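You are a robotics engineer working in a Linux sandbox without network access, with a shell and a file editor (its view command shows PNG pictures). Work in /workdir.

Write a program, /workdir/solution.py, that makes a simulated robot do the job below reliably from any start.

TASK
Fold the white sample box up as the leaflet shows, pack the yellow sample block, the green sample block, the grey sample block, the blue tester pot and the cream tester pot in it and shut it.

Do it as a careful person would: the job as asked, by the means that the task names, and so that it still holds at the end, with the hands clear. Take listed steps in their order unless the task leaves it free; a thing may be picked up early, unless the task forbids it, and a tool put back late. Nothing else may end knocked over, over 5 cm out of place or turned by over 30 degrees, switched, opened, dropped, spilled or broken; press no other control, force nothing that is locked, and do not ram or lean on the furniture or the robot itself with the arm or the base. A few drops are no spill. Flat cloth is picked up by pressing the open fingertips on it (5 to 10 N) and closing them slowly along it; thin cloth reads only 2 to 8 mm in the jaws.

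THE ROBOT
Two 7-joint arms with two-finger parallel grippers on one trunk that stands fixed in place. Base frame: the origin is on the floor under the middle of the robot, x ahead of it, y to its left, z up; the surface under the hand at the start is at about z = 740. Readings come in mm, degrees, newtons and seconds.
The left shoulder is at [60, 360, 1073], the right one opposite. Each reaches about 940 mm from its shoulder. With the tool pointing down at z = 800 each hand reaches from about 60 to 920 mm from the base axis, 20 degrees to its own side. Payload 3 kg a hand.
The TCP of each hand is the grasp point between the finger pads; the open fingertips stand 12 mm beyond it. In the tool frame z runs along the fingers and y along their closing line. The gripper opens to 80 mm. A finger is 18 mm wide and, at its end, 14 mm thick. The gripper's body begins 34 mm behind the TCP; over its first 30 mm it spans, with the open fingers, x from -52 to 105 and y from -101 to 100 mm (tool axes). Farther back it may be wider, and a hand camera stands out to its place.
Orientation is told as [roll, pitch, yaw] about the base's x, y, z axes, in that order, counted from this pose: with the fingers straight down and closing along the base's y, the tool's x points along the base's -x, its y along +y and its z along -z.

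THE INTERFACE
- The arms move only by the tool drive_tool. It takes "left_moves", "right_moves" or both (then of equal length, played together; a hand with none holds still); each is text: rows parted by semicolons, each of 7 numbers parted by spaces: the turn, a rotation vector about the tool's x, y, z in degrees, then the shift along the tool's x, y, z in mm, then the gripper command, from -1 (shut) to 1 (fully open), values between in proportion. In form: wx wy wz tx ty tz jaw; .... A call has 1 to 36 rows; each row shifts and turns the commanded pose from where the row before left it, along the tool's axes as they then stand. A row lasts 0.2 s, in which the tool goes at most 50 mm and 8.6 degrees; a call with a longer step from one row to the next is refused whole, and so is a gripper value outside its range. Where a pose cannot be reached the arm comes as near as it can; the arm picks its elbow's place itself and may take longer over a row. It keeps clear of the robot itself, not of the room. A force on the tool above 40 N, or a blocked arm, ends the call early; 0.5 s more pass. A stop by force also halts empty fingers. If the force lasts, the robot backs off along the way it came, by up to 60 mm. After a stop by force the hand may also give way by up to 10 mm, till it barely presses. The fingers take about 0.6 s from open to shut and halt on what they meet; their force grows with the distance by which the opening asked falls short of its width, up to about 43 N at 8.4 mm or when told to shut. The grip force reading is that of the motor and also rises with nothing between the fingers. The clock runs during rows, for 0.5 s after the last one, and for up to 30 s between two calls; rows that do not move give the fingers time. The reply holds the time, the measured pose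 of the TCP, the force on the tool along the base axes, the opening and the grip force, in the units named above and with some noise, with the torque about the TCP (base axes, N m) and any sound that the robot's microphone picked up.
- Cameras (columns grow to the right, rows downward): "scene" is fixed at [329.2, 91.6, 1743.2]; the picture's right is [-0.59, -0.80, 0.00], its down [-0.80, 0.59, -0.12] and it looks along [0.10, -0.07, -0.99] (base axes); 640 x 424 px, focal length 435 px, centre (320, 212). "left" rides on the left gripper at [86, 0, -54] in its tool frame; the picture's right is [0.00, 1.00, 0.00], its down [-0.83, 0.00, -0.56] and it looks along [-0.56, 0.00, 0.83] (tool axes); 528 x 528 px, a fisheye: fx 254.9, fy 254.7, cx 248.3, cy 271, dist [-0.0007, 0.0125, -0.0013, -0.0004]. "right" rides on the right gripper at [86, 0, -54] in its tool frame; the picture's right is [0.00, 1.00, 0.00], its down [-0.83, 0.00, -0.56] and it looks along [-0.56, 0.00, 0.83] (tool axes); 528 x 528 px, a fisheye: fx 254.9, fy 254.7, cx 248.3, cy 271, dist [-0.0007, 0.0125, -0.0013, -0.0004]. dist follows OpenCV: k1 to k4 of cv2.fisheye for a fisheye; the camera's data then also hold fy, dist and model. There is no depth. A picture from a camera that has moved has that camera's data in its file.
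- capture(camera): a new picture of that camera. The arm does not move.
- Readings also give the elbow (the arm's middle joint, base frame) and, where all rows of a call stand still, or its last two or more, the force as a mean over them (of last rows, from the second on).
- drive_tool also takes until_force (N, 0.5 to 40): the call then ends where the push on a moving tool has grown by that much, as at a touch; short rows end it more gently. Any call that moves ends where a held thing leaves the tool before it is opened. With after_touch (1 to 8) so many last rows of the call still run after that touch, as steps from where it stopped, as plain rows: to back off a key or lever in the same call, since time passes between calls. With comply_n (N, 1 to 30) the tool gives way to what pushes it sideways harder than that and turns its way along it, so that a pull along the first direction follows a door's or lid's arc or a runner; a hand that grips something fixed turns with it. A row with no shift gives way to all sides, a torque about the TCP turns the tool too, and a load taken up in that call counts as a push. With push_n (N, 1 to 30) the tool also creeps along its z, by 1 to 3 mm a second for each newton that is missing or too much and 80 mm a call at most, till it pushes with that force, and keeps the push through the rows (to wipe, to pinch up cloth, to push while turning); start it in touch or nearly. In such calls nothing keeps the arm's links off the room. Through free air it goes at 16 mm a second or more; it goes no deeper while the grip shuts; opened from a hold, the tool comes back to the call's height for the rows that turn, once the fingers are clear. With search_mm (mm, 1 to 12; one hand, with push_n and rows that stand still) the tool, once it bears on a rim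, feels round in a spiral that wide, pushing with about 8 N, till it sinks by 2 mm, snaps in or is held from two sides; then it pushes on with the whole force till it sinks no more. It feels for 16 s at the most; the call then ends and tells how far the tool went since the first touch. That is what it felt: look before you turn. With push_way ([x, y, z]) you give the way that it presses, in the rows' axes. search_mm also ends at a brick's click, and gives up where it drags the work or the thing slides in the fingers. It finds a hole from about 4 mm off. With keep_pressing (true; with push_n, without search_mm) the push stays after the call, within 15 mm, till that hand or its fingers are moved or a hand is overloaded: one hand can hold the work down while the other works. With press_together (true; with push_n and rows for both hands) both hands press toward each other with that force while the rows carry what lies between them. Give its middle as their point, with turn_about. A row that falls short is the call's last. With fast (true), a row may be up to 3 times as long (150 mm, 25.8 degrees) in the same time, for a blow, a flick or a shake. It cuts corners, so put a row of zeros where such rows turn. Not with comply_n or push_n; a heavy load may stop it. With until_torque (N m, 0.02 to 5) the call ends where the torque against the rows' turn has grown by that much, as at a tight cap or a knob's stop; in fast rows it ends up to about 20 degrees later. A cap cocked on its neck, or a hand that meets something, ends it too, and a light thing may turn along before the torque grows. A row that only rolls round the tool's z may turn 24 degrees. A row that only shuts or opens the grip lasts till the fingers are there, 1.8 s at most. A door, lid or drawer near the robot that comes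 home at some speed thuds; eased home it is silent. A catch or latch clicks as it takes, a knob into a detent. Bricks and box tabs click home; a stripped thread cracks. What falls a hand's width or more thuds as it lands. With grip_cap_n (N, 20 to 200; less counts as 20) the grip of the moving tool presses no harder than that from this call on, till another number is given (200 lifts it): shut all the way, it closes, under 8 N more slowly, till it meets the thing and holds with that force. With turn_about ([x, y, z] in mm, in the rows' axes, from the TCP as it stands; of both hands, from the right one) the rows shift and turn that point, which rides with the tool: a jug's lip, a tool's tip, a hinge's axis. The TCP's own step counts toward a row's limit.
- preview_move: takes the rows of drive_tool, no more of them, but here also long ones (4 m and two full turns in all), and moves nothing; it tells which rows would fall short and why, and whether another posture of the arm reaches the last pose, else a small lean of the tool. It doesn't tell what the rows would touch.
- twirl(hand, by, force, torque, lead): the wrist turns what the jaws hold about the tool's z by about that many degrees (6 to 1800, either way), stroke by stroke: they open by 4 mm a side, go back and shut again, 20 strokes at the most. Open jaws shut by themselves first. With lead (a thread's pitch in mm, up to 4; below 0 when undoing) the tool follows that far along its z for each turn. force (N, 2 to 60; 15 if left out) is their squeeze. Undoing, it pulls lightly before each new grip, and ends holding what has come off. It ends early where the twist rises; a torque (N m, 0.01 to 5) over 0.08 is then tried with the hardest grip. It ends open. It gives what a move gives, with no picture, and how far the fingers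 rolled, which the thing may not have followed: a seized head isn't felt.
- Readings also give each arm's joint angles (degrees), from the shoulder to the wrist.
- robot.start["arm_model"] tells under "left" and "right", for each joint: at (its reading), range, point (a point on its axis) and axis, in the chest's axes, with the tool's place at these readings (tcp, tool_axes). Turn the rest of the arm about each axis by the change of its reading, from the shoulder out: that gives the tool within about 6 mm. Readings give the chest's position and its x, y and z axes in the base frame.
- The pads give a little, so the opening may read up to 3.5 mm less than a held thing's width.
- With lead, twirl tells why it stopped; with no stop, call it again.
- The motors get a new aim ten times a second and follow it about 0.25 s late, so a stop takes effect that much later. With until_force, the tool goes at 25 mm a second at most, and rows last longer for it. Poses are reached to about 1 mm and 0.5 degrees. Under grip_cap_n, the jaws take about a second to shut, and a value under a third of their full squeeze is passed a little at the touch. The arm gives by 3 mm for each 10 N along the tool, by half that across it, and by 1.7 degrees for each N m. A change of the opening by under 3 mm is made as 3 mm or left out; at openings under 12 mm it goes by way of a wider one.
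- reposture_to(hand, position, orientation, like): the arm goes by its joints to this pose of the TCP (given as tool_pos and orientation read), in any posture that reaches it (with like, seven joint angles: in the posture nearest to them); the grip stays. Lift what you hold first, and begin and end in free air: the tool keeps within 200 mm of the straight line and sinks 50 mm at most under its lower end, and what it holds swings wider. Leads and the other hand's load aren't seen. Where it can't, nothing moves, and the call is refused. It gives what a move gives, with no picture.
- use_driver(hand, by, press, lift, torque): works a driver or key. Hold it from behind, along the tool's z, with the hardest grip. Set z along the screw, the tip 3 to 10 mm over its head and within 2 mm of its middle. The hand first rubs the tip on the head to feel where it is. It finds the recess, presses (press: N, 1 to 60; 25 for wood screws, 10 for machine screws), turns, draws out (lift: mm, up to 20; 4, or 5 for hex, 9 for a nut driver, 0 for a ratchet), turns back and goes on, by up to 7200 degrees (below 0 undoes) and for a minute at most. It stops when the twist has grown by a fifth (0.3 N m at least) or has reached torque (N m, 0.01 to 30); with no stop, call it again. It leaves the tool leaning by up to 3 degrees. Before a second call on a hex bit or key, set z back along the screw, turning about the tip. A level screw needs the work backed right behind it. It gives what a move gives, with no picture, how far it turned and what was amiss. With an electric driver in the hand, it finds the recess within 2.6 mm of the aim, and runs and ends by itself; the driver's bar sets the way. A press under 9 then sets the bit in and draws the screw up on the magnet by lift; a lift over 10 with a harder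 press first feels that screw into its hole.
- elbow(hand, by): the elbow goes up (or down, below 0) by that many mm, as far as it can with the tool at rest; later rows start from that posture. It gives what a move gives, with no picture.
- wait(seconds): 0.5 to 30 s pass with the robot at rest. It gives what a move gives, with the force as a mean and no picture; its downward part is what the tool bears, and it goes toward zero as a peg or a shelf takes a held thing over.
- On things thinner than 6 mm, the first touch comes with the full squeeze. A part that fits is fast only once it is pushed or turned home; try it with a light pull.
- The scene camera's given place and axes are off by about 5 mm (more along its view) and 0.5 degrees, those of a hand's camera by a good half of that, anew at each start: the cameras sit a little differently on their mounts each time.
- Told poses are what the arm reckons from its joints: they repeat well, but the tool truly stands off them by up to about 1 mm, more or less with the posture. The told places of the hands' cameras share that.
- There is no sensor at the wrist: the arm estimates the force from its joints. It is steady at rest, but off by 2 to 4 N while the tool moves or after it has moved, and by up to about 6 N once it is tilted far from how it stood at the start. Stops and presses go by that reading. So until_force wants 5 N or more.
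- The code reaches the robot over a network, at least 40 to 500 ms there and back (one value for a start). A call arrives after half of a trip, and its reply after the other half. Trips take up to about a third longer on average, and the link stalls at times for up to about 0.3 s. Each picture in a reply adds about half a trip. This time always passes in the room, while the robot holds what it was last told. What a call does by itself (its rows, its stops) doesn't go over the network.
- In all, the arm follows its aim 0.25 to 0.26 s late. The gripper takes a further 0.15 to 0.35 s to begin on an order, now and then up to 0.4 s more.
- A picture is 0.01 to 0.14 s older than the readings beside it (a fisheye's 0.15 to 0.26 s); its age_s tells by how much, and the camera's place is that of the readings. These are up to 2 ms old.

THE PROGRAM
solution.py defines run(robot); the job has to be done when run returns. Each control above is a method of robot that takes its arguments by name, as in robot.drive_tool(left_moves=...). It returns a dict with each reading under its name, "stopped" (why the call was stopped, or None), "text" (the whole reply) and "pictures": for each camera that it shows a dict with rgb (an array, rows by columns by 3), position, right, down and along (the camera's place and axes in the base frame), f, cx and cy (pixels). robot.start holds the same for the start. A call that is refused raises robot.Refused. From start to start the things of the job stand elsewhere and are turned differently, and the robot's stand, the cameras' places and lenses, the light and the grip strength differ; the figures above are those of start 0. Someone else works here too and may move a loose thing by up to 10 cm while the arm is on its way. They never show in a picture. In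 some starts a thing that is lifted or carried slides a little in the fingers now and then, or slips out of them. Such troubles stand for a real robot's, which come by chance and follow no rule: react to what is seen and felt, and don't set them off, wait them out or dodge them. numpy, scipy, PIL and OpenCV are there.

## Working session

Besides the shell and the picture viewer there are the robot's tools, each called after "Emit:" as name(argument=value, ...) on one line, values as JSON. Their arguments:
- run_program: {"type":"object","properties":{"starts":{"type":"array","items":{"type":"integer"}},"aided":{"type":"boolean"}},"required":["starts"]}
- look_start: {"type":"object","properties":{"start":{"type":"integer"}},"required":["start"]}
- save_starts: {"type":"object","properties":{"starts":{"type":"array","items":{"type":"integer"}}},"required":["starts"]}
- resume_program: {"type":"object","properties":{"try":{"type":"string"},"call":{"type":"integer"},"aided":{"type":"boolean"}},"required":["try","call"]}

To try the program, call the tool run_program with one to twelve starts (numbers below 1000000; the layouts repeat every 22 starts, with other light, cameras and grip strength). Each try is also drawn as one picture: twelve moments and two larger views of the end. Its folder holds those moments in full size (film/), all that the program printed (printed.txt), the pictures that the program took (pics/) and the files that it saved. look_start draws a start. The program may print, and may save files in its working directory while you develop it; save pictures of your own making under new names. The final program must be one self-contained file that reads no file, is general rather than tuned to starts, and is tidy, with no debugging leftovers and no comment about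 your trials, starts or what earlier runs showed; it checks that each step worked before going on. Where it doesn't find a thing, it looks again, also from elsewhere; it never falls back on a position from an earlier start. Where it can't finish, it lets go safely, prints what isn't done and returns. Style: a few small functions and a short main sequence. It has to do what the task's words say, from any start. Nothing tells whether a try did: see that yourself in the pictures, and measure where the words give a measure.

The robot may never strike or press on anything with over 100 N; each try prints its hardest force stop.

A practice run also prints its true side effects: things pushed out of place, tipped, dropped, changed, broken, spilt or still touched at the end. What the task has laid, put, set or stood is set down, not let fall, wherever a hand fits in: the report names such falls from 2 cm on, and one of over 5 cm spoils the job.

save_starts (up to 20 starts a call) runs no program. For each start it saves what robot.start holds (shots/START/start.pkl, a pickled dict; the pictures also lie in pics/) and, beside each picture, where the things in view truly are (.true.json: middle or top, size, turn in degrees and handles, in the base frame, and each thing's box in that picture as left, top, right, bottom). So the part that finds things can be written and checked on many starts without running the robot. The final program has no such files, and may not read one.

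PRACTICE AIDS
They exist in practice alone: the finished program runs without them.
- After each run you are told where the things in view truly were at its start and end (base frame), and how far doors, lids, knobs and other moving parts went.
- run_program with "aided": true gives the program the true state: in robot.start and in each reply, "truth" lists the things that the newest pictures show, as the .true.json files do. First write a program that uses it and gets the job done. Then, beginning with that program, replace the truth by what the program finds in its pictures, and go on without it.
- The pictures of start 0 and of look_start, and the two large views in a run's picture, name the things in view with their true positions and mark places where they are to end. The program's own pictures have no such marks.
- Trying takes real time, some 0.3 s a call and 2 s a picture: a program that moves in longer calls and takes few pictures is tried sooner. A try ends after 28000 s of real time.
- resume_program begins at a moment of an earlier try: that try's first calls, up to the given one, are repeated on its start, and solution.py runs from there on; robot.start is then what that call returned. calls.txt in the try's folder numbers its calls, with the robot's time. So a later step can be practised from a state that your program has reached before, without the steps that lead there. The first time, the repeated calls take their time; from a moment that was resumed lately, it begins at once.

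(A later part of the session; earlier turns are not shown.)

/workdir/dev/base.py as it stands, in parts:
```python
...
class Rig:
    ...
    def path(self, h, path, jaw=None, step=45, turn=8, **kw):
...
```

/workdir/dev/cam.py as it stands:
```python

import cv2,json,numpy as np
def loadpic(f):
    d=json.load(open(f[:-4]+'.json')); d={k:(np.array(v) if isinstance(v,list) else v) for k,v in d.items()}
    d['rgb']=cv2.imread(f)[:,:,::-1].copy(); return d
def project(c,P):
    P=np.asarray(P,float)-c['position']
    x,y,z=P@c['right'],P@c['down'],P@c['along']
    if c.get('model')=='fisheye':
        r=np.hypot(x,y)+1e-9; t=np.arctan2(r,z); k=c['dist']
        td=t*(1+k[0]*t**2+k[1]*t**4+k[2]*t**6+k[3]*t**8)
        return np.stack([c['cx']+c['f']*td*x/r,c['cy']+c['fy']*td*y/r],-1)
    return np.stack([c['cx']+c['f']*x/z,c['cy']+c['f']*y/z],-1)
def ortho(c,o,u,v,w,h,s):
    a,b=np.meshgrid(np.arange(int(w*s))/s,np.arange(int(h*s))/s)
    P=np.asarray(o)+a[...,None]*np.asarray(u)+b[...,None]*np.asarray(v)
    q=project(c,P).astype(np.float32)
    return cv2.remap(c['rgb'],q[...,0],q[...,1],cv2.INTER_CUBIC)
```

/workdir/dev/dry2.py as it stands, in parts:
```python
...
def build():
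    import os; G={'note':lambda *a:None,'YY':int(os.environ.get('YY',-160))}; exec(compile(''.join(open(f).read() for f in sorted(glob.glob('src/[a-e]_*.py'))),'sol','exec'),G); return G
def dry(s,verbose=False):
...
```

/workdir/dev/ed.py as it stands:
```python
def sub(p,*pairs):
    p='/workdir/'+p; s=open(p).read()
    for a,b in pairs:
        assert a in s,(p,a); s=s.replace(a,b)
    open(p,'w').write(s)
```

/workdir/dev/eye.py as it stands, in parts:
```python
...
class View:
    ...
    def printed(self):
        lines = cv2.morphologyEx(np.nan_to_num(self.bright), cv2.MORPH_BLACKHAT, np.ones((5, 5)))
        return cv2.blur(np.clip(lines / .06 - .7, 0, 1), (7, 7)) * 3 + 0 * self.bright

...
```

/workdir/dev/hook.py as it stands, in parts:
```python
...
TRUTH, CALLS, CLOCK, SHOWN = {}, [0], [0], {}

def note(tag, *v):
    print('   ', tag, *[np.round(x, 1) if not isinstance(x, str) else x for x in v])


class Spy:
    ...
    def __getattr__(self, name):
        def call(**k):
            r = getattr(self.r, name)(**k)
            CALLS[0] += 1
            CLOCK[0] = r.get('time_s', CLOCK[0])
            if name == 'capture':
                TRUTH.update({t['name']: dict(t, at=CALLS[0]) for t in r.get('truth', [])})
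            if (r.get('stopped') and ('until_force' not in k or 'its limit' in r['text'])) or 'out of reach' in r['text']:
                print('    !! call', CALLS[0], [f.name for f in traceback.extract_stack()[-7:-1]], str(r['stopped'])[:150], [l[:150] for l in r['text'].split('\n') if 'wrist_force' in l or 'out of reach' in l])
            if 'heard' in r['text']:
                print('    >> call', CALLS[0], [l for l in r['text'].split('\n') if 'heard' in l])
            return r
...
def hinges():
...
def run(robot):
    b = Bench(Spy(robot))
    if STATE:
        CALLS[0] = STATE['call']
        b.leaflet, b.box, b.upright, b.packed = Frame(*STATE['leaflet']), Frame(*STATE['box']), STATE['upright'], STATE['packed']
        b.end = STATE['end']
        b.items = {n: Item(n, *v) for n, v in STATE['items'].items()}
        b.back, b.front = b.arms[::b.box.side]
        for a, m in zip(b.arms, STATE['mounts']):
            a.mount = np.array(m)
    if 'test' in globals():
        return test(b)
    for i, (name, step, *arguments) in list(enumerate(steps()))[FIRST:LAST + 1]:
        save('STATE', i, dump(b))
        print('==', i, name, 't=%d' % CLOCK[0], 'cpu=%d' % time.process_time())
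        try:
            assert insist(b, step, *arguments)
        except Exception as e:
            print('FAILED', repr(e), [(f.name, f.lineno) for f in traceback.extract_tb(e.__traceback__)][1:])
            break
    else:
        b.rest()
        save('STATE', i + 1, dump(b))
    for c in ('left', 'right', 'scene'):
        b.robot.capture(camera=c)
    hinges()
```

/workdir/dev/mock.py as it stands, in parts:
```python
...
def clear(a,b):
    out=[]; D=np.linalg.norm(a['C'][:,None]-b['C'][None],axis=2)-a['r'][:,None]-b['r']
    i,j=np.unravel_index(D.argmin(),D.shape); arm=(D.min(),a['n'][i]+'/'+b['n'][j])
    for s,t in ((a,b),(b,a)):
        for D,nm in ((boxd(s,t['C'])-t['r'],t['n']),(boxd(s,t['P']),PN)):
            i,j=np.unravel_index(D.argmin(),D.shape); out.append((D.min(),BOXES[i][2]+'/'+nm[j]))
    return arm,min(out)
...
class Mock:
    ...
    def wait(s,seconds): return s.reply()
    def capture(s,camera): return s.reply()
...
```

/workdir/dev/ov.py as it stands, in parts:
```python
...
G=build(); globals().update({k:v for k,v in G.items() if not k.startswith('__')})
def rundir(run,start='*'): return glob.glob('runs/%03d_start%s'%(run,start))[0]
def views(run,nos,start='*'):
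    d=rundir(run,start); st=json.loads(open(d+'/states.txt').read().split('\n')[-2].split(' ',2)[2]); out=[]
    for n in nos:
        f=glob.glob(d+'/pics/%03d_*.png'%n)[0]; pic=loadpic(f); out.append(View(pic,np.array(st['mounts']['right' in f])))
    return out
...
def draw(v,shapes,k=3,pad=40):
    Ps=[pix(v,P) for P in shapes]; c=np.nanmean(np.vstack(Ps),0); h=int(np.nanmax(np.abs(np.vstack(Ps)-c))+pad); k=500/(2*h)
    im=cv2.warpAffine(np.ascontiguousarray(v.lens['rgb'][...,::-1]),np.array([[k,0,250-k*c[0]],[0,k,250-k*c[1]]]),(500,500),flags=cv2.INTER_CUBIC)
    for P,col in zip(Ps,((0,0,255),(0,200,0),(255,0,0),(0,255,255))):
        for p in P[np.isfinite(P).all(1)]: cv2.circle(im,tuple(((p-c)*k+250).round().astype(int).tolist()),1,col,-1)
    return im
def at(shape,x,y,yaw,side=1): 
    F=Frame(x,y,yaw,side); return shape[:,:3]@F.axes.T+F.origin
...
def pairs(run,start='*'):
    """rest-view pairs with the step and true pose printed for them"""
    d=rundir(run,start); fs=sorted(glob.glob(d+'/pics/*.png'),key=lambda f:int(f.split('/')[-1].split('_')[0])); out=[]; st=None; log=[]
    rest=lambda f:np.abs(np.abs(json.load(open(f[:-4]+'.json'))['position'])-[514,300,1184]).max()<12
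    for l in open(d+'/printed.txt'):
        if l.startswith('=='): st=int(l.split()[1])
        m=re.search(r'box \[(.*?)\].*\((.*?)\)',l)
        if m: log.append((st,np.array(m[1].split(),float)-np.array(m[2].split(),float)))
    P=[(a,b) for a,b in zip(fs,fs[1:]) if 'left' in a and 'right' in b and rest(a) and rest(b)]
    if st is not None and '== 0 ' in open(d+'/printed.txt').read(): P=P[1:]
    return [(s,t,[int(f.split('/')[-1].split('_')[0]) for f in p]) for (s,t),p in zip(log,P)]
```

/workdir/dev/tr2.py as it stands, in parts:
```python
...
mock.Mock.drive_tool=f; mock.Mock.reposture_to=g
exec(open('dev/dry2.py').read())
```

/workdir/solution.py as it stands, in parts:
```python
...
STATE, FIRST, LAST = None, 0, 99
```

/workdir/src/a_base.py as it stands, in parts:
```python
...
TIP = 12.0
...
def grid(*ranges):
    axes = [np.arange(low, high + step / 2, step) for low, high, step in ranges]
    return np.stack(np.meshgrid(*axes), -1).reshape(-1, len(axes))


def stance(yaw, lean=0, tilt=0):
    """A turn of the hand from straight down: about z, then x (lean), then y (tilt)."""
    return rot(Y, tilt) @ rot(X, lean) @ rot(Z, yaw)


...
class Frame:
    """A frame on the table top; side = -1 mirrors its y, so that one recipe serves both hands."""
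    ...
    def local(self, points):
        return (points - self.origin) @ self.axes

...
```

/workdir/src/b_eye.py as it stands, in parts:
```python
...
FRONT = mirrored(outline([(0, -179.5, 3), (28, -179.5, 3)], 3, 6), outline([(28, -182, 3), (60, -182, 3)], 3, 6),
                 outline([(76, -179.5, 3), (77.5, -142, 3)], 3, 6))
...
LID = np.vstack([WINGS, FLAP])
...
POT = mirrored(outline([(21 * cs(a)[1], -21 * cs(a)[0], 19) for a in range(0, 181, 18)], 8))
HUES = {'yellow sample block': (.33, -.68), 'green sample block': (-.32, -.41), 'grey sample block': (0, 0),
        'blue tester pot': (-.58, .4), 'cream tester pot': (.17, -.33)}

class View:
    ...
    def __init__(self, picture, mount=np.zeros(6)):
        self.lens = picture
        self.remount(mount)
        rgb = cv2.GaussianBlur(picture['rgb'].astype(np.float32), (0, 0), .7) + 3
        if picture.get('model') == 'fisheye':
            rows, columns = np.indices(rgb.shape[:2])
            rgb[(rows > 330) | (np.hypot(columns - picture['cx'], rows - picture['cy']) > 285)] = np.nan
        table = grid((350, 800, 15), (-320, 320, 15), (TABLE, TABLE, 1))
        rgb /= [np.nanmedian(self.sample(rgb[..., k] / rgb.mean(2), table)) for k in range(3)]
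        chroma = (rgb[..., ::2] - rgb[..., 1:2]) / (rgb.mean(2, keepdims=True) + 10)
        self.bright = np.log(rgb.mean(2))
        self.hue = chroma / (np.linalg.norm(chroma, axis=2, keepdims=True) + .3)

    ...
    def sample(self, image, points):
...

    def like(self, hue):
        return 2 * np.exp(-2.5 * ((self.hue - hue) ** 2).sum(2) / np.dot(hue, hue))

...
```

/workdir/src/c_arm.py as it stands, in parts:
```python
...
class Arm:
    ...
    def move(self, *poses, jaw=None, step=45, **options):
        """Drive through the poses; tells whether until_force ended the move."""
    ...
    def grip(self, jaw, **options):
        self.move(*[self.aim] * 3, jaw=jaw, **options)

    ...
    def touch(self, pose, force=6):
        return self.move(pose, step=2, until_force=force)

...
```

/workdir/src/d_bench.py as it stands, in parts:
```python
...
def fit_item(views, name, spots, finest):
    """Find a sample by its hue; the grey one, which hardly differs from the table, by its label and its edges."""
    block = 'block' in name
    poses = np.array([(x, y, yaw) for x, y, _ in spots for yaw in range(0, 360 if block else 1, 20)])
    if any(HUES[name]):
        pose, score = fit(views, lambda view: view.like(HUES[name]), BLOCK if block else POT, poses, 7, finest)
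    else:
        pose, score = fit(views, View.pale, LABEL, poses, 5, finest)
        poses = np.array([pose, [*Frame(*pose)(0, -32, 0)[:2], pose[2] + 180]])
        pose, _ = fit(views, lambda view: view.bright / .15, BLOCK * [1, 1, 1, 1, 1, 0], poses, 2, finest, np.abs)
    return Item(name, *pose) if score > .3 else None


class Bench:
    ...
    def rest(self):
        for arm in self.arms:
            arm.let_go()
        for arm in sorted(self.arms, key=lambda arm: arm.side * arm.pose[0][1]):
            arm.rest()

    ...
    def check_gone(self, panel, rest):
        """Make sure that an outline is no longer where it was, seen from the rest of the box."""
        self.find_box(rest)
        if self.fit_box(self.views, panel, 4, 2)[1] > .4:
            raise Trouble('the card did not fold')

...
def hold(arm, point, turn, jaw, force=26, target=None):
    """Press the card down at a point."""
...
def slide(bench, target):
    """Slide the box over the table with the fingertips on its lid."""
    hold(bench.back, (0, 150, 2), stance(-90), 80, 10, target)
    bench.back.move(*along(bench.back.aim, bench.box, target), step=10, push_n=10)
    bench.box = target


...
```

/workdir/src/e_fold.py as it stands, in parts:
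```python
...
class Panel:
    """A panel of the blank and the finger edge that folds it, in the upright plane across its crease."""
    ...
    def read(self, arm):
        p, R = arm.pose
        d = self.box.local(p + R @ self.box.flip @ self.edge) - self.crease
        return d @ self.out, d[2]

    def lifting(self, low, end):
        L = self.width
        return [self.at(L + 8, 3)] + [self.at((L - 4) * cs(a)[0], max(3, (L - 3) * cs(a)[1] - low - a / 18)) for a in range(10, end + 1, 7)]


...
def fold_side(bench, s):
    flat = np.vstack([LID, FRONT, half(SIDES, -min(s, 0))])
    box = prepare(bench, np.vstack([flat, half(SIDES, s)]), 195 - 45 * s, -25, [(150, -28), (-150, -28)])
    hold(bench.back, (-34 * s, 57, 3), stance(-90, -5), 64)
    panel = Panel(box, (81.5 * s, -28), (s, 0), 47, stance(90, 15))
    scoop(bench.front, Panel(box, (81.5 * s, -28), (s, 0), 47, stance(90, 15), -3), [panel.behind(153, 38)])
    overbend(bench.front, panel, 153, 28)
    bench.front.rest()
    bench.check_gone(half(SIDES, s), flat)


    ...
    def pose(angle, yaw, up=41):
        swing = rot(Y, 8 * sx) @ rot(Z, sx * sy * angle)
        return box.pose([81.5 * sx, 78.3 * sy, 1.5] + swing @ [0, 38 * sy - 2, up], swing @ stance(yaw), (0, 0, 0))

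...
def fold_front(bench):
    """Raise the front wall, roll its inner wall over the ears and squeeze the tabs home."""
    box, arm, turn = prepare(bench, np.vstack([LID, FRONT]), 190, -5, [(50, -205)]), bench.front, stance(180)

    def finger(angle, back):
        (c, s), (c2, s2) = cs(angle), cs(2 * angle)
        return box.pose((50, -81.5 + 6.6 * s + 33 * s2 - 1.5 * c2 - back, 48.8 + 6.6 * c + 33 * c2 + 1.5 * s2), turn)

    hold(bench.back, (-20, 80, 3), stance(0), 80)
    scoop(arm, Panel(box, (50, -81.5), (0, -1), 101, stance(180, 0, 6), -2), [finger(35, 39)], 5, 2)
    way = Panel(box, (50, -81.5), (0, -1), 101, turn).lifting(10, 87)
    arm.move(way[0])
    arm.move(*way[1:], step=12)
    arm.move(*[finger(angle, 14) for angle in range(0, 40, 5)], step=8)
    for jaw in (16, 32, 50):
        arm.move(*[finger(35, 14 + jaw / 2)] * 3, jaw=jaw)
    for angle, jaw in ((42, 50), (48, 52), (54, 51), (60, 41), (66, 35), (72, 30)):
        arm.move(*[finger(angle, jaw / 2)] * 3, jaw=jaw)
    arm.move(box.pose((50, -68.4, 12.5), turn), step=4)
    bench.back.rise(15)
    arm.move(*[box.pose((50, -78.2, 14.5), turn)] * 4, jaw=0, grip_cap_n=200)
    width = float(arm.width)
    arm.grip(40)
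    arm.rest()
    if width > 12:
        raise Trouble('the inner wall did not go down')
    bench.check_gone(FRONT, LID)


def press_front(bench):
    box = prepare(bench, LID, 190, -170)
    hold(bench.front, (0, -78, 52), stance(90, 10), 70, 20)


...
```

```bash
cd /workdir; cat > pr <<'E'
#!/bin/bash
# pr RUN [START]
for d in /workdir/runs/$(printf %03d $1)_start${2:-*}; do echo "# $(basename $d)"; cat $d/log.txt 2>/dev/null || grep -v ^STATE $d/printed.txt; done
E
./pr 61 2 | sed -n '1,/== 9/p' | cut -c1-150; ./pr 61 11 | sed -n '/== 7/,/== 9/p' | cut -c1-170; cat /tmp/dall.txt
```

```text
# 061_start2
== 0 find the blank t=0 cpu=0
    leaflet [704.2 -27.5 -87.2] 8.7
    end 436
    mount [2.  1.2 2.8 1.  0.1 1.4]
    mount [-0.5 -0.3 -0.2  2.  -1.5 -1.4]
    leaflet [700.4 -26.4 -86.8] 8.8
== 1 fold a side up t=56 cpu=8
    call 38 box [434.2  49.6 -20.9] 8:0.45 120:0.45 (0.2 0.6 0.1)
    items 5 grey(-4.3 -0.2 -1.6)
    took green sample block left 39.3 green(-0.4 -0.6 -0.9)
    call 58 box [434.   49.6 -20.8] 8:0.45 120:0.45 (0.0 0.6 0.2)
    items 5 grey(-4.4 -1.4 -2.2)
    took cream tester pot right 40.7 cream(-0.6 1.4 74.9)
    call 78 box [434.1  49.9 -20.7] 8:0.46 120:0.46 (0.1 0.9 0.3)
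    items 5 grey(-4.6 -1.2 -1.6)
    call 97 box [443.7  33.1  -7.8] 104:0.67 4:0.67 8:0.09 120:0.66 (-0.3 2.1 0.2)
    items 5 grey(-2.9 2.1 -1.4) cream(-3.5 1.4 0.0)
    call 116 box [446.   28.2  -3.5] 104:0.64 4:0.64 8:0.22 120:0.70 (-1.1 1.2 -0.5)
    items 5 grey(-4.5 0.2 1.3) cream(-3.6 1.2 0.0)
    call 135 box [441.8  26.2   0.5] 104:0.66 4:0.66 8:0.67 120:0.68 (-0.2 0.2 -0.5)
    items 5 grey(-3.1 2.3 0.1) cream(-3.5 1.2 0.0)
    scoop 0.2 -2.8 5.3 -2.6
    call 170 box [444.4  28.   -0. ] 104:0.45 4:0.46 8:0.76 120:0.76 (-0.6 1.0 -0.0)
== 2 fold a side up t=309 cpu=45
    call 174 box [444.4  28.   -0. ] 4:-0.08 8:0.76 120:0.76 (-0.6 1.0 -0.0)
    items 5 grey(-3.9 -1.1 -3.3)
    scoop 0.1 -5.5 5.0 -0.5
    call 209 box [440.6  30.6   0.8] 104:0.49 4:0.49 8:0.76 120:0.76 (-0.4 0.6 -0.2) rs=84
== 3 fold an ear in t=401 cpu=53
    call 213 box [440.4  30.8   0.8] 4:0.06 8:0.76 120:0.76 (-0.6 0.8 -0.2)
    items 5 cream(-3.3 1.5 0.0)
    call 232 box [439.7   9.6   2. ] 104:0.66 4:0.66 8:0.77 120:0.77 (-0.3 0.6 0.0) ls=83 rs=73
    items 5 grey(-4.0 -0.7 -2.9) cream(-3.6 1.4 0.0)
== 4 fold an ear in t=490 cpu=66
    call 262 box [440.6   9.8   1.8] 104:0.88 4:0.88 8:0.77 120:0.77 (-0.4 0.8 -0.2) lfe=84
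== 5 fold an ear in t=556 cpu=72
    call 292 box [439.7  10.6   2. ] 104:0.88 4:0.88 8:0.77 120:0.76 (-1.3 0.6 -0.0)
    items 5 grey(-3.2 2.0 -2.4) cream(-3.5 1.2 0.0)
== 6 fold an ear in t=622 cpu=79
    call 322 box [439.3  10.5   1.7] 104:0.77 4:0.77 8:0.77 120:0.77 (-0.7 1.5 -0.3) lbe=85 rfe=85 rs=81
    items 5 grey(-4.3 0.5 -0.7) cream(-3.4 1.7 0.0)
== 7 fold the front wall t=686 cpu=86
    call 352 box [438.9  10.1   1.7] 104:0.77 4:0.77 8:0.77 120:0.76 (-0.1 1.1 -0.3)
    items 5 grey(-4.4 0.2 -2.9) cream(-3.3 1.3 0.0)
    scoop 0.1 -0.9 5.0 -2.4
    call 399 box [439.9  10.6   1.7] 104:0.75 4:0.75 8:0.76 120:0.76 (-0.1 0.6 -0.3) lfe=86 rbe=86 rs=83 wt=3
Trouble: the card did not fold
    call 403 box [438.9  10.4   2. ] 4:0.65 8:0.72 120:0.72 (-1.1 0.4 -0.0)
    items 5 grey(-4.1 -0.9 -0.9) cream(-3.4 1.2 0.0)
    scoop -0.0 -1.2 5.3 -1.4
    call 450 box [440.6  22.8   2.6] 104:0.66 4:0.67 8:0.70 120:0.77 (-1.4 0.8 0.6) fw=52 iw=58 wt=38
== 8 press the front wall home t=876 cpu=102
    call 454 box [441.3  22.9   2.4] 4:0.02 8:0.77 120:0.77 (-0.7 0.9 0.4)
    items 5 grey(-3.9 -0.8 -1.8) cream(-3.5 1.4 0.0)
    took blue tester pot right 40.7 blue(-0.5 1.9 67.5)
    call 474 box [441.4  23.    2.4] 8:0.77 120:0.77 (-0.6 1.0 0.4)
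    items 5 grey(-3.0 2.0 -2.7)
    call 493 box [434.4 140.    3.5] 104:0.60 4:0.60 8:0.16 120:0.73 (0.4 1.0 -0.5) rfe=87 rs=85
    call 512 box [430.6 167.5   3.6] 104:0.53 4:0.52 8:0.76 120:0.76 (-0.4 1.5 -0.4)
    items 5 grey(-4.1 -0.6 -3.3) cream(-3.4 1.3 0.0)
== 9 fold the back wall up t=997 cpu=125
== 7 fold the front wall t=723 cpu=105
    call 425 box [496.3  11.4   1.1] 104:0.68 4:0.69 8:0.64 120:0.63 (-0.7 0.4 0.1)
    scoop 0.3 -0.4 5.0 -2.3
    call 472 box [497.3  10.6   1. ] 104:0.59 4:0.60 8:0.66 120:0.66 (0.3 -0.4 -0.0) lfe=87 rbe=85
Trouble: the card did not fold
    call 476 box [497.2  11.1   1.1] 4:0.54 8:0.61 120:0.61 (0.2 0.1 0.1)
    scoop 0.6 -0.5 5.4 -1.7
    call 523 box [499.8  20.8   0.9] 104:0.57 4:0.57 8:0.65 120:0.65 (-0.2 -1.2 -0.1) fw=52 iw=60 wt=35
== 8 press the front wall home t=890 cpu=121
    call 527 box [499.3  20.8   1. ] 4:0.02 8:0.65 120:0.65 (-0.7 -1.2 -0.0)
    call 546 box [494.  126.    2.9] 104:0.57 4:0.57 8:0.08 120:0.61 (-1.0 -1.0 -0.1) fw=50 ls=84 rs=84
    call 565 box [492.7 158.4   1.9] 104:0.48 4:0.48 8:0.50 120:0.52 (-2.3 -1.6 -0.1)
    call 584 box [493.7 168.4   1.3] 104:0.45 4:0.45 8:0.61 120:0.61 (-0.3 -0.6 0.3)
== 9 fold the back wall up t=992 cpu=145
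6 side -1 leaf [849, 88, -82] ok {'shift': 6, 'slide': 3, 'carry_tray': 2}
   12 fold_wing/scoop | arm 11 l6/plate;
8 side -1 leaf [816, 57, -90.0] ok {'shift': 7, 'slide': 3, 'carry_tray': 2}
2 side -1 leaf [701, -27, -87.0] ok {'shift': 5, 'slide': 3, 'carry_tray': 2}
   18 pack/take | leaf 3 rcam;
   18 pack/put | leaf 7 rbody;
21 side -1 leaf [742, -89, -83] ok {'shift': 7, 'slide': 3, 'carry_tray': 2}
   1 fold_side/put | leaf 2 lbody;
   17 pack/put | leaf 8 lcam;
7 side -1 leaf [709, 98, -92] ok {'shift': 3, 'slide': 3, 'carry_tray': 2}
16 side -1 leaf [733, -24, -94.0] ok {'shift': 4, 'slide': 3, 'carry_tray': 2}
17 side -1 leaf [758, 51, -90] ok {'shift': 5, 'slide': 3, 'carry_tray': 2}
3 side -1 leaf [812, -42, -86] ok {'shift': 5, 'slide': 3, 'carry_tray': 2}
   16 pack/take | q4 33 l; leaf 9 lbody;
   16 pack/pack | lim 2 l7;
```

```bash
cd /workdir
python3 - <<'E'
import sys; sys.path[:0]=['dev']
import ov; from ov import *
P=pairs(61,11); S=[]; f0=G['fit']
def f(*a,**k):
    r=f0(*a,**k); S.append(r); return r
G['fit']=f
L=Frame(754,43,-89); spots = grid((-400, 400, 7), (-400, 110, 7), (0, 0, 1)); spots = spots[(np.abs(spots[:, 0]) > 225) | (spots[:, 1] < -20)] @ L.axes.T + L.origin
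for s,t,nos in [p for p in P if p[0] in (1,7,11)][::2]:
    V=views(61,nos,11); o=[]
    for n in HUES:
        S.clear(); G['fit_item'](V,n,spots,3); o.append('%s %d %d %s'%(n[:3],*S[-1][0][:2],' '.join('%.2f'%x[1] for x in S)))
    S.clear(); G['fit_item'](V,'cream tester pot',np.array([711,-76,0])+grid((-7,7,7),(-7,7,7),(0,0,1)),3)
    print(s,nos,' | '.join(o),'| local cream %.2f'%S[0][1])
E
ls runs/061_start11/pics/*.png | xargs -n1 basename | awk -F_ '$1>815 && $1<850' | tr '\n' ' '
```

```text
1 [44, 46] yel 666 216 0.71 | gre 666 97 0.69 | gre 686 -5 0.83 0.78 | blu 659 -264 0.74 | cre 639 -79 0.49 | local cream 0.01
1 [93, 95] yel 666 217 0.72 | gre 702 94 0.68 | gre 685 -5 0.84 0.76 | blu 660 -264 0.71 | cre 711 -76 0.39 | local cream 0.39
1 [137, 139] yel 666 216 0.71 | gre 702 94 0.66 | gre 686 -5 0.83 0.74 | blu 659 -264 0.71 | cre 711 -76 0.36 | local cream 0.36
1 [197, 199] yel 666 216 0.71 | gre 702 94 0.66 | gre 686 -6 0.81 0.73 | blu 659 -264 0.70 | cre 712 -76 0.35 | local cream 0.35
1 [256, 258] yel 666 217 0.71 | gre 702 95 0.65 | gre 685 -5 0.80 0.74 | blu 659 -264 0.69 | cre 712 -76 0.36 | local cream 0.36
7 [519, 521] yel 666 217 0.71 | gre 702 94 0.68 | gre 686 -5 0.82 0.75 | blu 659 -264 0.71 | cre 712 -76 0.35 | local cream 0.35
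7 [572, 574] yel 666 217 0.72 | gre 702 94 0.67 | gre 685 -5 0.82 0.74 | blu 659 -264 0.71 | cre 711 -76 0.38 | local cream 0.38
11 [794, 796] yel 666 216 0.71 | gre 702 94 0.67 | gre 685 -4 0.83 0.76 | blu 659 -264 0.72 | cre 712 -76 0.38 | local cream 0.38
830_left.png 832_right.png 834_left.png 836_right.png 840_left.png 842_right.png 
```

```bash
cd /workdir; python3 - <<'E'
import sys; sys.path[:0]=['dev']
from ov import *
import glob
fs=sorted(glob.glob('runs/061_start11/pics/8*.png')); print([f.split('/')[-1][:-4] for f in fs])
V=views(61,[834,836],11)
for v in V:
    for n,(x,y,z) in dict(cream=(711,-76,19),yel=(668,218,18),blue=(661,-265,19),green=(704,95,18),table=(620,-200,0),card=(499,-30,2)).items():
        P=np.array([x,y,740+z])+grid((-16,16,4),(-16,16,4),(0,0,1)); P=P[np.hypot(P[:,0]-x,P[:,1]-y)<17]; P=P[np.hypot(P[:,0]-x,P[:,1]-y)>12]
        print(n,[round(float(np.nanmedian(v.sample(im,P))),2) for im in (v.hue[...,0],v.hue[...,1],v.bright)],end=' ')
    print()
cv2.imwrite('v/s.png',np.hstack([draw(v,[at(POT,711,-76,0),at(POT,576,231,0)],pad=25) for v in V]))
E
```

```text
['800_left', '802_right', '830_left', '832_right', '834_left', '836_right', '840_left', '842_right', '854_left', '856_right', '860_left', '862_right', '888_left', '891_right', '893_left', '895_right']
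cream [0.15, -0.29, 5.05] yel [0.33, -0.63, 4.82] blue [-0.41, 0.31, 4.6] green [-0.24, -0.38, 4.6] table [-0.02, 0.0, 4.91] card [0.01, 0.01, 5.32] 
cream [0.15, -0.27, 5.16] yel [0.32, -0.61, 4.93] blue [-0.41, 0.35, 4.76] green [-0.21, -0.31, 4.79] table [-0.03, 0.01, 5.05] card [0.02, 0.01, 5.43] 
```

View /workdir/v/s.png

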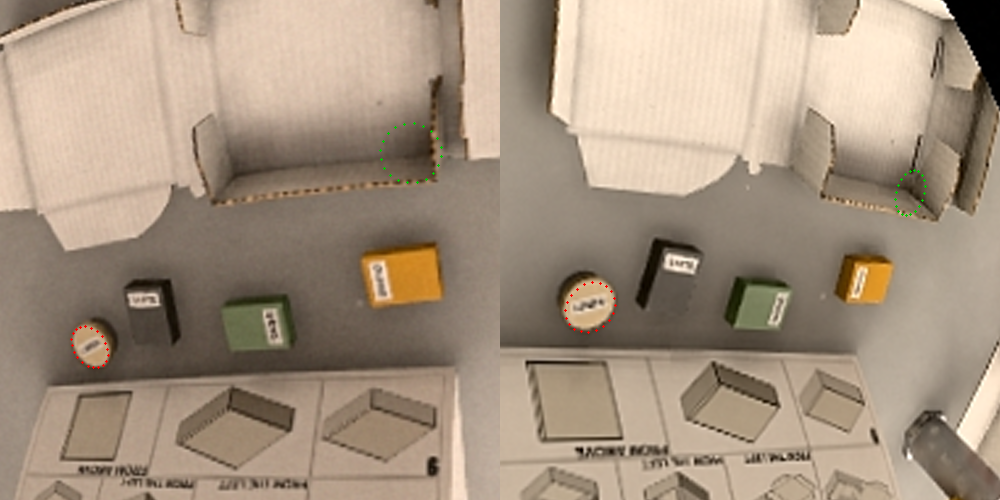

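```bash
cd /workdir; python3 - <<'E'
import sys; sys.path[:0]=['dev']
from ed import sub
sub('src/b_eye.py',("""HUES = {'yellow sample block': (.33, -.68), 'green sample block': (-.32, -.41), 'grey sample block': (0, 0),
        'blue tester pot': (-.58, .4), 'cream tester pot': (.17, -.33)}""",
"""COLOURS = {'yellow sample block': (.33, -.66, -.4), 'green sample block': (-.29, -.39, -.8), 'grey sample block': None,
           'blue tester pot': (-.52, .38, -.8), 'cream tester pot': (.16, -.31, .05)}"""),
("""        self.bright = np.log(rgb.mean(2))
""","""        self.bright = np.log(rgb.mean(2) / np.nanmedian(self.sample(rgb.mean(2), table)))
"""),
("""    def like(self, hue):
        return 2 * np.exp(-2.5 * ((self.hue - hue) ** 2).sum(2) / np.dot(hue, hue))""",
'''    def like(self, colour):
        """High where the picture has a colour's hue and at least its brightness."""
        *hue, dimmest = colour
        return 2 * np.exp(3 * np.minimum(0, self.bright - dimmest) - 2.5 * ((self.hue - hue) ** 2).sum(2) / np.dot(hue, hue))'''))
sub('src/d_bench.py',("if any(HUES[name]):","if COLOURS[name]:"),("view.like(HUES[name])","view.like(COLOURS[name])"),("in HUES","in COLOURS"))
sub('dev/dry2.py',("HUES","COLOURS"))
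E
cat > dev/p3.py <<'E'
import sys; sys.path[:0]=['dev']
from ov import *
S=[]; f0=G['fit']
def f(*a,**k):
    r=f0(*a,**k); S.append(r); return r
G['fit']=f
def show(run,start,idx):
    P=pairs(run,start); st=json.loads(open(rundir(run,start)+'/states.txt').read().split('\n')[-2].split(' ',2)[2]); L=Frame(*st['leaflet'])
    spots = grid((-400, 400, 7), (-400, 110, 7), (0, 0, 1)); spots = spots[(np.abs(spots[:, 0]) > 225) | (spots[:, 1] < -20)] @ L.axes.T + L.origin
    for i in idx:
        s,t,nos=P[i]; V=views(run,nos,start); o=[]
        for n in COLOURS:
            S.clear(); G['fit_item'](V,n,spots,3); p=S[-1][0]; sc=S[0][1]; S.clear(); G['fit_item'](V,n,spots[np.linalg.norm(spots[:,:2]-p[:2],axis=1)>60],3)
            o.append('%s %d %d %.2f (%.2f)'%(n[:3],*p[:2],sc,S[0][1]))
        print(run,start,s,' | '.join(o))
for a in eval(sys.argv[1]): show(*a)
E
python3 dev/p3.py "[(61,11,(0,12,-9,-8)),(61,2,(0,14,-1)),(54,4,(0,9)),(60,4,(5,))]"
```

```text
61 11 1 yel 667 217 0.75 (0.20) | gre 667 97 0.72 (0.03) | gre 686 -5 0.83 (0.32) | blu 659 -264 0.76 (0.07) | cre 640 -79 0.90 (0.20)
61 11 3 yel 667 217 0.75 (0.23) | gre 702 94 0.70 (0.03) | gre 685 -3 0.83 (0.39) | blu 660 -264 0.74 (0.05) | cre 708 -75 0.88 (0.20)
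61 11 11 yel 667 217 0.75 (0.21) | gre 702 94 0.69 (0.04) | gre 685 -4 0.82 (0.37) | blu 660 -264 0.73 (0.07) | cre 708 -75 0.89 (0.19)
61 11 12 yel 667 217 0.74 (0.21) | gre 702 94 0.69 (0.03) | gre 686 -4 0.81 (0.36) | blu 660 -264 0.73 (0.08) | cre 708 -75 0.89 (0.20)
61 2 1 yel 597 224 0.74 (0.18) | gre 632 75 0.73 (0.03) | gre 615 -25 0.84 (0.34) | blu 582 -122 0.79 (0.08) | cre 571 -241 0.84 (0.24)
61 2 7 yel 596 224 0.74 (0.17) | gre 642 80 0.77 (0.04) | gre 615 -24 0.83 (0.28) | blu 582 -122 0.80 (0.04) | cre 661 -238 0.83 (0.25)
61 2 9 yel 597 223 0.73 (0.17) | gre 642 80 0.77 (0.05) | gre 615 -26 0.84 (0.39) | blu 654 -118 0.76 (0.07) | cre 661 -239 0.83 (0.25)
54 4 1 yel 610 243 0.65 (0.21) | gre 632 124 0.66 (0.03) | gre 610 -95 0.83 (0.40) | blu 544 -192 0.73 (0.09) | cre 614 -205 0.91 (0.27)
54 4 5 yel 610 243 0.66 (0.21) | gre 633 124 0.67 (0.03) | gre 640 -98 0.83 (0.48) | blu 544 -192 0.75 (0.09) | cre 615 -205 0.91 (0.28)
60 4 13 yel 610 243 0.65 (0.21) | gre 632 124 0.67 (0.03) | gre 638 -98 0.83 (0.33) | blu 544 -192 0.75 (0.06) | cre 615 -206 0.92 (0.29)
```

```bash
cd /workdir; python3 - <<'E'
import sys; sys.path[:0]=['dev']
from ed import sub
sub('src/d_bench.py',("if score > .3 else None","if score > (.4 if COLOURS[name] else .55) else None"),
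("stance(-90), 80, 10, target)","stance(-90), 80, 18, target)"),("step=10, push_n=10)","step=10, push_n=18)"))
s=open('src/e_fold.py').read()
old=s[s.index("    arm.move(*[box.pose((50, -78.2, 14.5), turn)] * 4"):s.index("def press_front")]
sub('src/e_fold.py',(old,'''    heard = bench.heard
    for _ in range(3):
        arm.move(*[box.pose((50, -78.2, 14.5), turn)] * 4, jaw=0, grip_cap_n=200)
        peek('squeezed', arm)
        arm.grip(14)
        arm.touch(box.pose((50, -78.2, 1), turn), 12)
        peek('touched', arm)
        arm.move(*[arm.aim] * 8, push_n=22)
        peek('pressed', arm)
        arm.aim = arm.pose
        if bench.heard > heard:
            break
    arm.grip(40)
    arm.rest()
    bench.check_gone(FRONT, LID)


'''),("Panel(box, (50, -81.5), (0, -1), 101, stance(180, 0, 6), -2)","Panel(box, (50, -112.5), (0, -1), 70, stance(180, 0, 6), -2)"),
("hold(bench.back, (-34 * s, 57, 3), stance(-90, -5), 64)","hold(bench.back, (-31 * s, 59, 3), stance(-90, -5), 57 - 7 * s)"),
("    way = Panel(box, (50, -81.5), (0, -1), 101, turn).lifting(10, 87)\n","    peek('scooped', arm)\n    way = Panel(box, (50, -81.5), (0, -1), 101, turn).lifting(10, 87)\n"))
sub('dev/hook.py',("def note(tag, *v):","""say = print


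def print(*a, **k):
    with open('log.txt', 'a') as f:
        say(*a, file=f, **k)
    if a and str(a[0]).startswith(('FAILED', 'Trouble', 'END')):
        say(STEP[0], *[str(x)[:110] for x in a])


STEP = [0]


def peek(tag, arm):
    if PEEK:
        r = arm.bench.robot.wait(seconds=.5)
        for a in arm.bench.arms:
            arm.bench.robot.capture(camera=a.name)
        print('     ', tag, 'tip', np.round(arm.bench.box.local(arm.pose[0] + arm.pose[1][:, 2] * TIP), 1), 'w', arm.width, 'F', np.round(r[arm.name + '_wrist_force']), end='')
        hinges()


def note(tag, *v):"""),("        print('==', i, name,","        STEP[0] = i\n        print('==', i, name,"),
("[f.name for f in traceback.extract_stack()[-7:-1]], str(r['stopped'])[:150], [l[:150] for l in r['text'].split('\\n') if 'wrist_force' in l or 'out of reach' in l])","['%s:%d' % (f.name, f.lineno) for f in traceback.extract_stack()[-4:-2]], str(r['stopped'])[:70], [l[:150] for l in r['text'].split('\\n') if 'out of reach' in l])"),
("> 3.5]","> 5.5]"),("        b.robot.capture(camera=c)\n    hinges()","        b.robot.capture(camera=c)\n    hinges()\n    print('END', CALLS[0], *['%s=%d' % kv for kv in SHOWN.items()])"))
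sub('mk',("STATE, FIRST, LAST = %r, %d, %d\\n'%(state,first,last))","STATE, FIRST, LAST, PEEK = %r, %d, %d, %r\\n'%(state,first,last,bool(os.environ.get('PEEK'))))"),
("import sys, glob, json","import os, sys, glob, json"),("'/workdir/runs/%03d_*'%int(a[0])","'/workdir/runs/%03d_start%s'%(int(a[0].split(':')[0]),(a[0]+':*').split(':')[1])"))
sub('dev/dry2.py',("G={'note':lambda *a:None,","G={'note':lambda *a:None,'peek':lambda *a:None,"))
sub('dev/ov.py',("open(d+'/printed.txt')","open((glob.glob(d+'/log.txt')+[d+'/printed.txt'])[0])"))
E
PEEK=1 ./mk 61:2 7 7
```

```text
resume 061_start2 call 343
```

Emit:
resume_program(try="061_start2", call=343, aided=true)

```text
start 2: the program crashed; ended at 687 s after 0 calls; force stops 0; side effects: sample box inner is still touched; picture: runs/062_start2/film.png
truly, at the start (base frame, mm): white sample box middle [434.0, 49.0, 741.0], turned 159.0 degrees; yellow sample block middle [598.0, 226.0, 749.0], turned -42.0 degrees; white sample box inside top [434.0, 47.0, 743.0], turned 159.0 degrees; green sample block middle [634.0, 76.0, 749.0], turned 110.0 degrees; grey sample block middle [620.0, -25.0, 749.0], turned -24.0 degrees; blue tester pot middle [584.0, -123.0, 749.0], turned -66.0 degrees; cream tester pot middle [573.0, -242.0, 749.0], turned 89.0 degrees; sprayer pump barrel middle [804.0, 393.0, 815.0], turned -60.0 degrees; white sample box inner wall middle [491.0, 197.0, 741.0], turned to 0.0 degrees (shut 90.0, open 0.0); orange scrap tray middle [540.0, 480.0, 752.0], turned -90.0 degrees; white sample box wall top middle [481.0, 172.0, 741.0], turned to -0.0 degrees (shut 90.0, open 0.0); white sample box left front ear middle [571.0, 112.0, 741.0], turned to -0.0 degrees (shut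 90.0, open 0.0); white sample box front wall middle [472.0, 147.0, 741.0], turned to -0.0 degrees (shut 90.0, open 0.0); leaflet middle [797.0, -22.0, 873.0], turned -87.0 degrees; white sample box left lid wing middle [449.0, -180.0, 741.0], turned to 0.0 degrees (shut 90.0, open 0.0); white sample box right front ear middle [374.0, 186.0, 741.0], turned to -0.0 degrees (shut 90.0, open 0.0)
truly, at the end (base frame, mm): white sample box middle [440.0, 9.0, 742.0], turned -178.0 degrees; yellow sample block middle [598.0, 226.0, 749.0], turned -42.0 degrees; white sample box inside top [440.0, 7.0, 743.0], turned -178.0 degrees; green sample block middle [644.0, 81.0, 749.0], turned 94.0 degrees; grey sample block middle [620.0, -25.0, 749.0], turned -24.0 degrees; blue tester pot middle [584.0, -123.0, 749.0], turned -66.0 degrees; cream tester pot middle [664.0, -239.0, 749.0], turned 108.0 degrees; white sample box wall top middle [436.0, 141.0, 741.0], turned to -0.3 degrees (shut 90.0, open 0.0); white sample box inner wall middle [435.0, 168.0, 741.0], turned to 0.3 degrees (shut 90.0, open 0.0); white sample box front wall middle [436.0, 114.0, 741.0], turned to 0.0 degrees (shut 90.0, open 0.0); white sample box left front ear middle [493.0, 92.0, 769.0], turned to 84.3 degrees (shut 90.0, open 0.0); white sample box right front ear middle [382.0, 88.0, 769.0], turned to 85.2 degrees (shut 90.0, open 0.0); white sample box right side middle [355.0, 6.0, 765.0], turned to 82.7 degrees (shut 90.0, open 0.0); white sample box left side middle [524.0, 12.0, 765.0], turned to 82.6 degrees (shut 90.0, open 0.0); white sample box right back ear middle [384.0, -73.0, 768.0], turned to 85.6 degrees (shut 90.0, open 0.0); white sample box left back ear middle [501.0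, -70.0, 768.0], turned to 85.4 degrees (shut 90.0, open 0.0)
truly, parts that move: white sample box inner wall turns from 90 (shut) to 0 (open) degrees: 0 at the start, 0 to 0.3 on the way, 0.3 at the end; white sample box wall top turns from 90 (shut) to 0 (open) degrees: -0 at the start, -0.3 to -0 on the way, -0.3 at the end; white sample box left front ear turns from 90 (shut) to 0 (open) degrees: -0 at the start, -10.9 to 145.3 on the way, 84.3 at the end; white sample box front wall turns from 90 (shut) to 0 (open) degrees: -0 at the start, -0 to 0.4 on the way, 0 at the end; white sample box left lid wing turns from 90 (shut) to 0 (open) degrees: 0 at the start, 0 to 0.1 on the way, 0.1 at the end; white sample box right front ear turns from 90 (shut) to 0 (open) degrees: -0 at the start, -14.2 to 146.2 on the way, 85.2 at the end; white sample box left side turns from 90 (shut) to 0 (open) degrees: 0 at the start, 0 to 139.7 on the way, 82.6 at the end; utility room door lever turns from 0 (shut) to 40 (open) degrees: -0 at the start, -0 to -0 on the way, -0 at the end
Traceback (most recent call last):
  File "solution.py", line 1096, in run
    save('STATE', i, dump(b))
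    ~~~~^^^^^^^^^^^^^^^^^^^^^
  File "solution.py", line 1074, in save
    print(*a, file=open('states.txt', 'a'), flush=True)
    ~~~~~^^^^^^^^^^^^^^^^^^^^^^^^^^^^^^^^^^^^^^^^^^^^^^
  File "solution.py", line 990, in print
    say(*a, file=f, **k)
    ~~~^^^^^^^^^^^^^^^^^
TypeError: print() got multiple values for keyword argument 'file'
```

```bash
cd /workdir; ./pr 62
```

```text
# 062_start2
```

```bash
cd /workdir; sed -i "s/    print(\*a, file=open('states.txt', 'a'), flush=True)/    say(*a, file=open('states.txt', 'a'), flush=True)/" dev/hook.py; PEEK=1 ./mk 61:2 7 7; python3 -m pyflakes solution.py 2>/dev/null | head -5
```

```text
resume 061_start2 call 343
```

Emit:
resume_program(try="061_start2", call=343, aided=true)

```text
start 2: the program ran to its end; ended at 818 s after 86 calls; force stops 0; side effects: none; picture: runs/063_start2/film.png
truly, at the start (base frame, mm): white sample box middle [434.0, 49.0, 741.0], turned 159.0 degrees; yellow sample block middle [598.0, 226.0, 749.0], turned -42.0 degrees; white sample box inside top [434.0, 47.0, 743.0], turned 159.0 degrees; green sample block middle [634.0, 76.0, 749.0], turned 110.0 degrees; grey sample block middle [620.0, -25.0, 749.0], turned -24.0 degrees; blue tester pot middle [584.0, -123.0, 749.0], turned -66.0 degrees; cream tester pot middle [573.0, -242.0, 749.0], turned 89.0 degrees; sprayer pump barrel middle [804.0, 393.0, 815.0], turned -60.0 degrees; white sample box inner wall middle [491.0, 197.0, 741.0], turned to 0.0 degrees (shut 90.0, open 0.0); orange scrap tray middle [540.0, 480.0, 752.0], turned -90.0 degrees; white sample box wall top middle [481.0, 172.0, 741.0], turned to -0.0 degrees (shut 90.0, open 0.0); white sample box left front ear middle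 [571.0, 112.0, 741.0], turned to -0.0 degrees (shut 90.0, open 0.0); white sample box front wall middle [472.0, 147.0, 741.0], turned to -0.0 degrees (shut 90.0, open 0.0); leaflet middle [797.0, -22.0, 873.0], turned -87.0 degrees; white sample box left lid wing middle [449.0, -180.0, 741.0], turned to 0.0 degrees (shut 90.0, open 0.0); white sample box right front ear middle [374.0, 186.0, 741.0], turned to -0.0 degrees (shut 90.0, open 0.0)
truly, at the end (base frame, mm): white sample box middle [440.0, 10.0, 742.0], turned -178.0 degrees; yellow sample block middle [598.0, 226.0, 749.0], turned -42.0 degrees; white sample box inside top [440.0, 8.0, 743.0], turned -178.0 degrees; green sample block middle [644.0, 81.0, 749.0], turned 94.0 degrees; grey sample block middle [620.0, -25.0, 749.0], turned -24.0 degrees; blue tester pot middle [584.0, -123.0, 749.0], turned -66.0 degrees; cream tester pot middle [664.0, -239.0, 749.0], turned 108.0 degrees; sprayer pump barrel middle [804.0, 393.0, 815.0], turned -60.0 degrees; white sample box left lid wing middle [541.0, -195.0, 742.0], turned to 0.1 degrees (shut 90.0, open 0.0); utility room door lever middle [866.0, -591.0, 1021.0], turned to -0.0 degrees (shut 0.0, open 40.0); white sample box lid flap middle [449.0, -290.0, 742.0], turned to 0.0 degrees (shut 90.0, open 0.0); orange scrap tray middle [540.0, 480.0, 752.0], turned -90.0 degrees; white sample box lid middle [446.0, -195.0, 741.0], turned to 0.0 degrees (shut 90.0, open 0.0); white sample box wall top middle [437.0, 89.0, 789.0], turned to 89.3 degrees (shut 90.0, open 0.0); white sample box left front ear middle [490.0, 90.0, 765.0], turned to 89.6 degrees (shut 90.0, open 0.0); white sample box left back ear middle [498.0, -68.0, 765.0], turned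 to 85.3 degrees (shut 90.0, open 0.0)
truly, parts that move: white sample box inner wall turns from 90 (shut) to 0 (open) degrees: 0 at the start, 0 to 106.4 on the way, 89.9 at the end; white sample box wall top turns from 90 (shut) to 0 (open) degrees: -0 at the start, -0.3 to 97.6 on the way, 89.3 at the end; white sample box left front ear turns from 90 (shut) to 0 (open) degrees: -0 at the start, -0 to 106.1 on the way, 89.6 at the end; white sample box front wall turns from 90 (shut) to 0 (open) degrees: -0 at the start, -0 to 91.6 on the way, 89.4 at the end; white sample box left lid wing turns from 90 (shut) to 0 (open) degrees: 0 at the start, 0 to 0.1 on the way, 0.1 at the end; white sample box right front ear turns from 90 (shut) to 0 (open) degrees: -0 at the start, -0 to 90.3 on the way, 89.6 at the end; white sample box right side turns from 90 (shut) to 0 (open) degrees: 82.7 at the start, 82.5 to 90.1 on the way, 89.2 at the end; white sample box left side turns from 90 (shut) to 0 (open) degrees: 82.6 at the start, 82 to 90.1 on the way, 89.2 at the end
7 END 429 lbe=85 lfe=90 ls=89 rbe=86 rfe=90 rs=88 wt=89 fw=90 iw=90
```

```bash
cd /workdir; ./pr 63
```

```text
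# 063_start2
== 7 fold the front wall t=0 cpu=0
    call 352 box [439.2  10.    1.7] 8:0.76 120:0.76 (0.2 1.0 -0.3) lbe=85 lfe=84
    scoop 0.1 -1.2 4.9 -0.5
      scooped tip [  42.3 -204.7   55.6] w 0.0 F [-1. -3.  0.] ls=83 rbe=86 rfe=85 rs=83 wt=10
      squeezed tip [ 51.  -77.7  15.7] w 20.7 F [-2. -1.  3.] fw=90 iw=77 lfe=90 ls=89 rfe=90 wt=86
      touched tip [ 51.6 -77.7  15.3] w 17.5 F [-2.  0.  1.] iw=88 wt=79
      pressed tip [ 51.1 -77.4  14.5] w 17.0 F [-4.  3. 21.] iw=91 wt=76
      squeezed tip [ 50.2 -79.1  13. ] w 9.2 F [-2.  4. 18.] iw=106 rs=88 wt=74
    >> call 406 ['heard: click, click']
      touched tip [ 48.5 -77.4   4.5] w 14.3 F [-2.  1.  1.] iw=97 wt=82
      pressed tip [ 48.9 -77.1   3.6] w 14.5 F [-5.  3. 22.] iw=90 wt=89
    call 426 box [438.9  11.1   1.7] 104:0.73 4:0.73 8:0.76 120:0.76 (-1.1 1.1 -0.3)

END 429 lbe=85 lfe=90 ls=89 rbe=86 rfe=90 rs=88 wt=89 fw=90 iw=90
```

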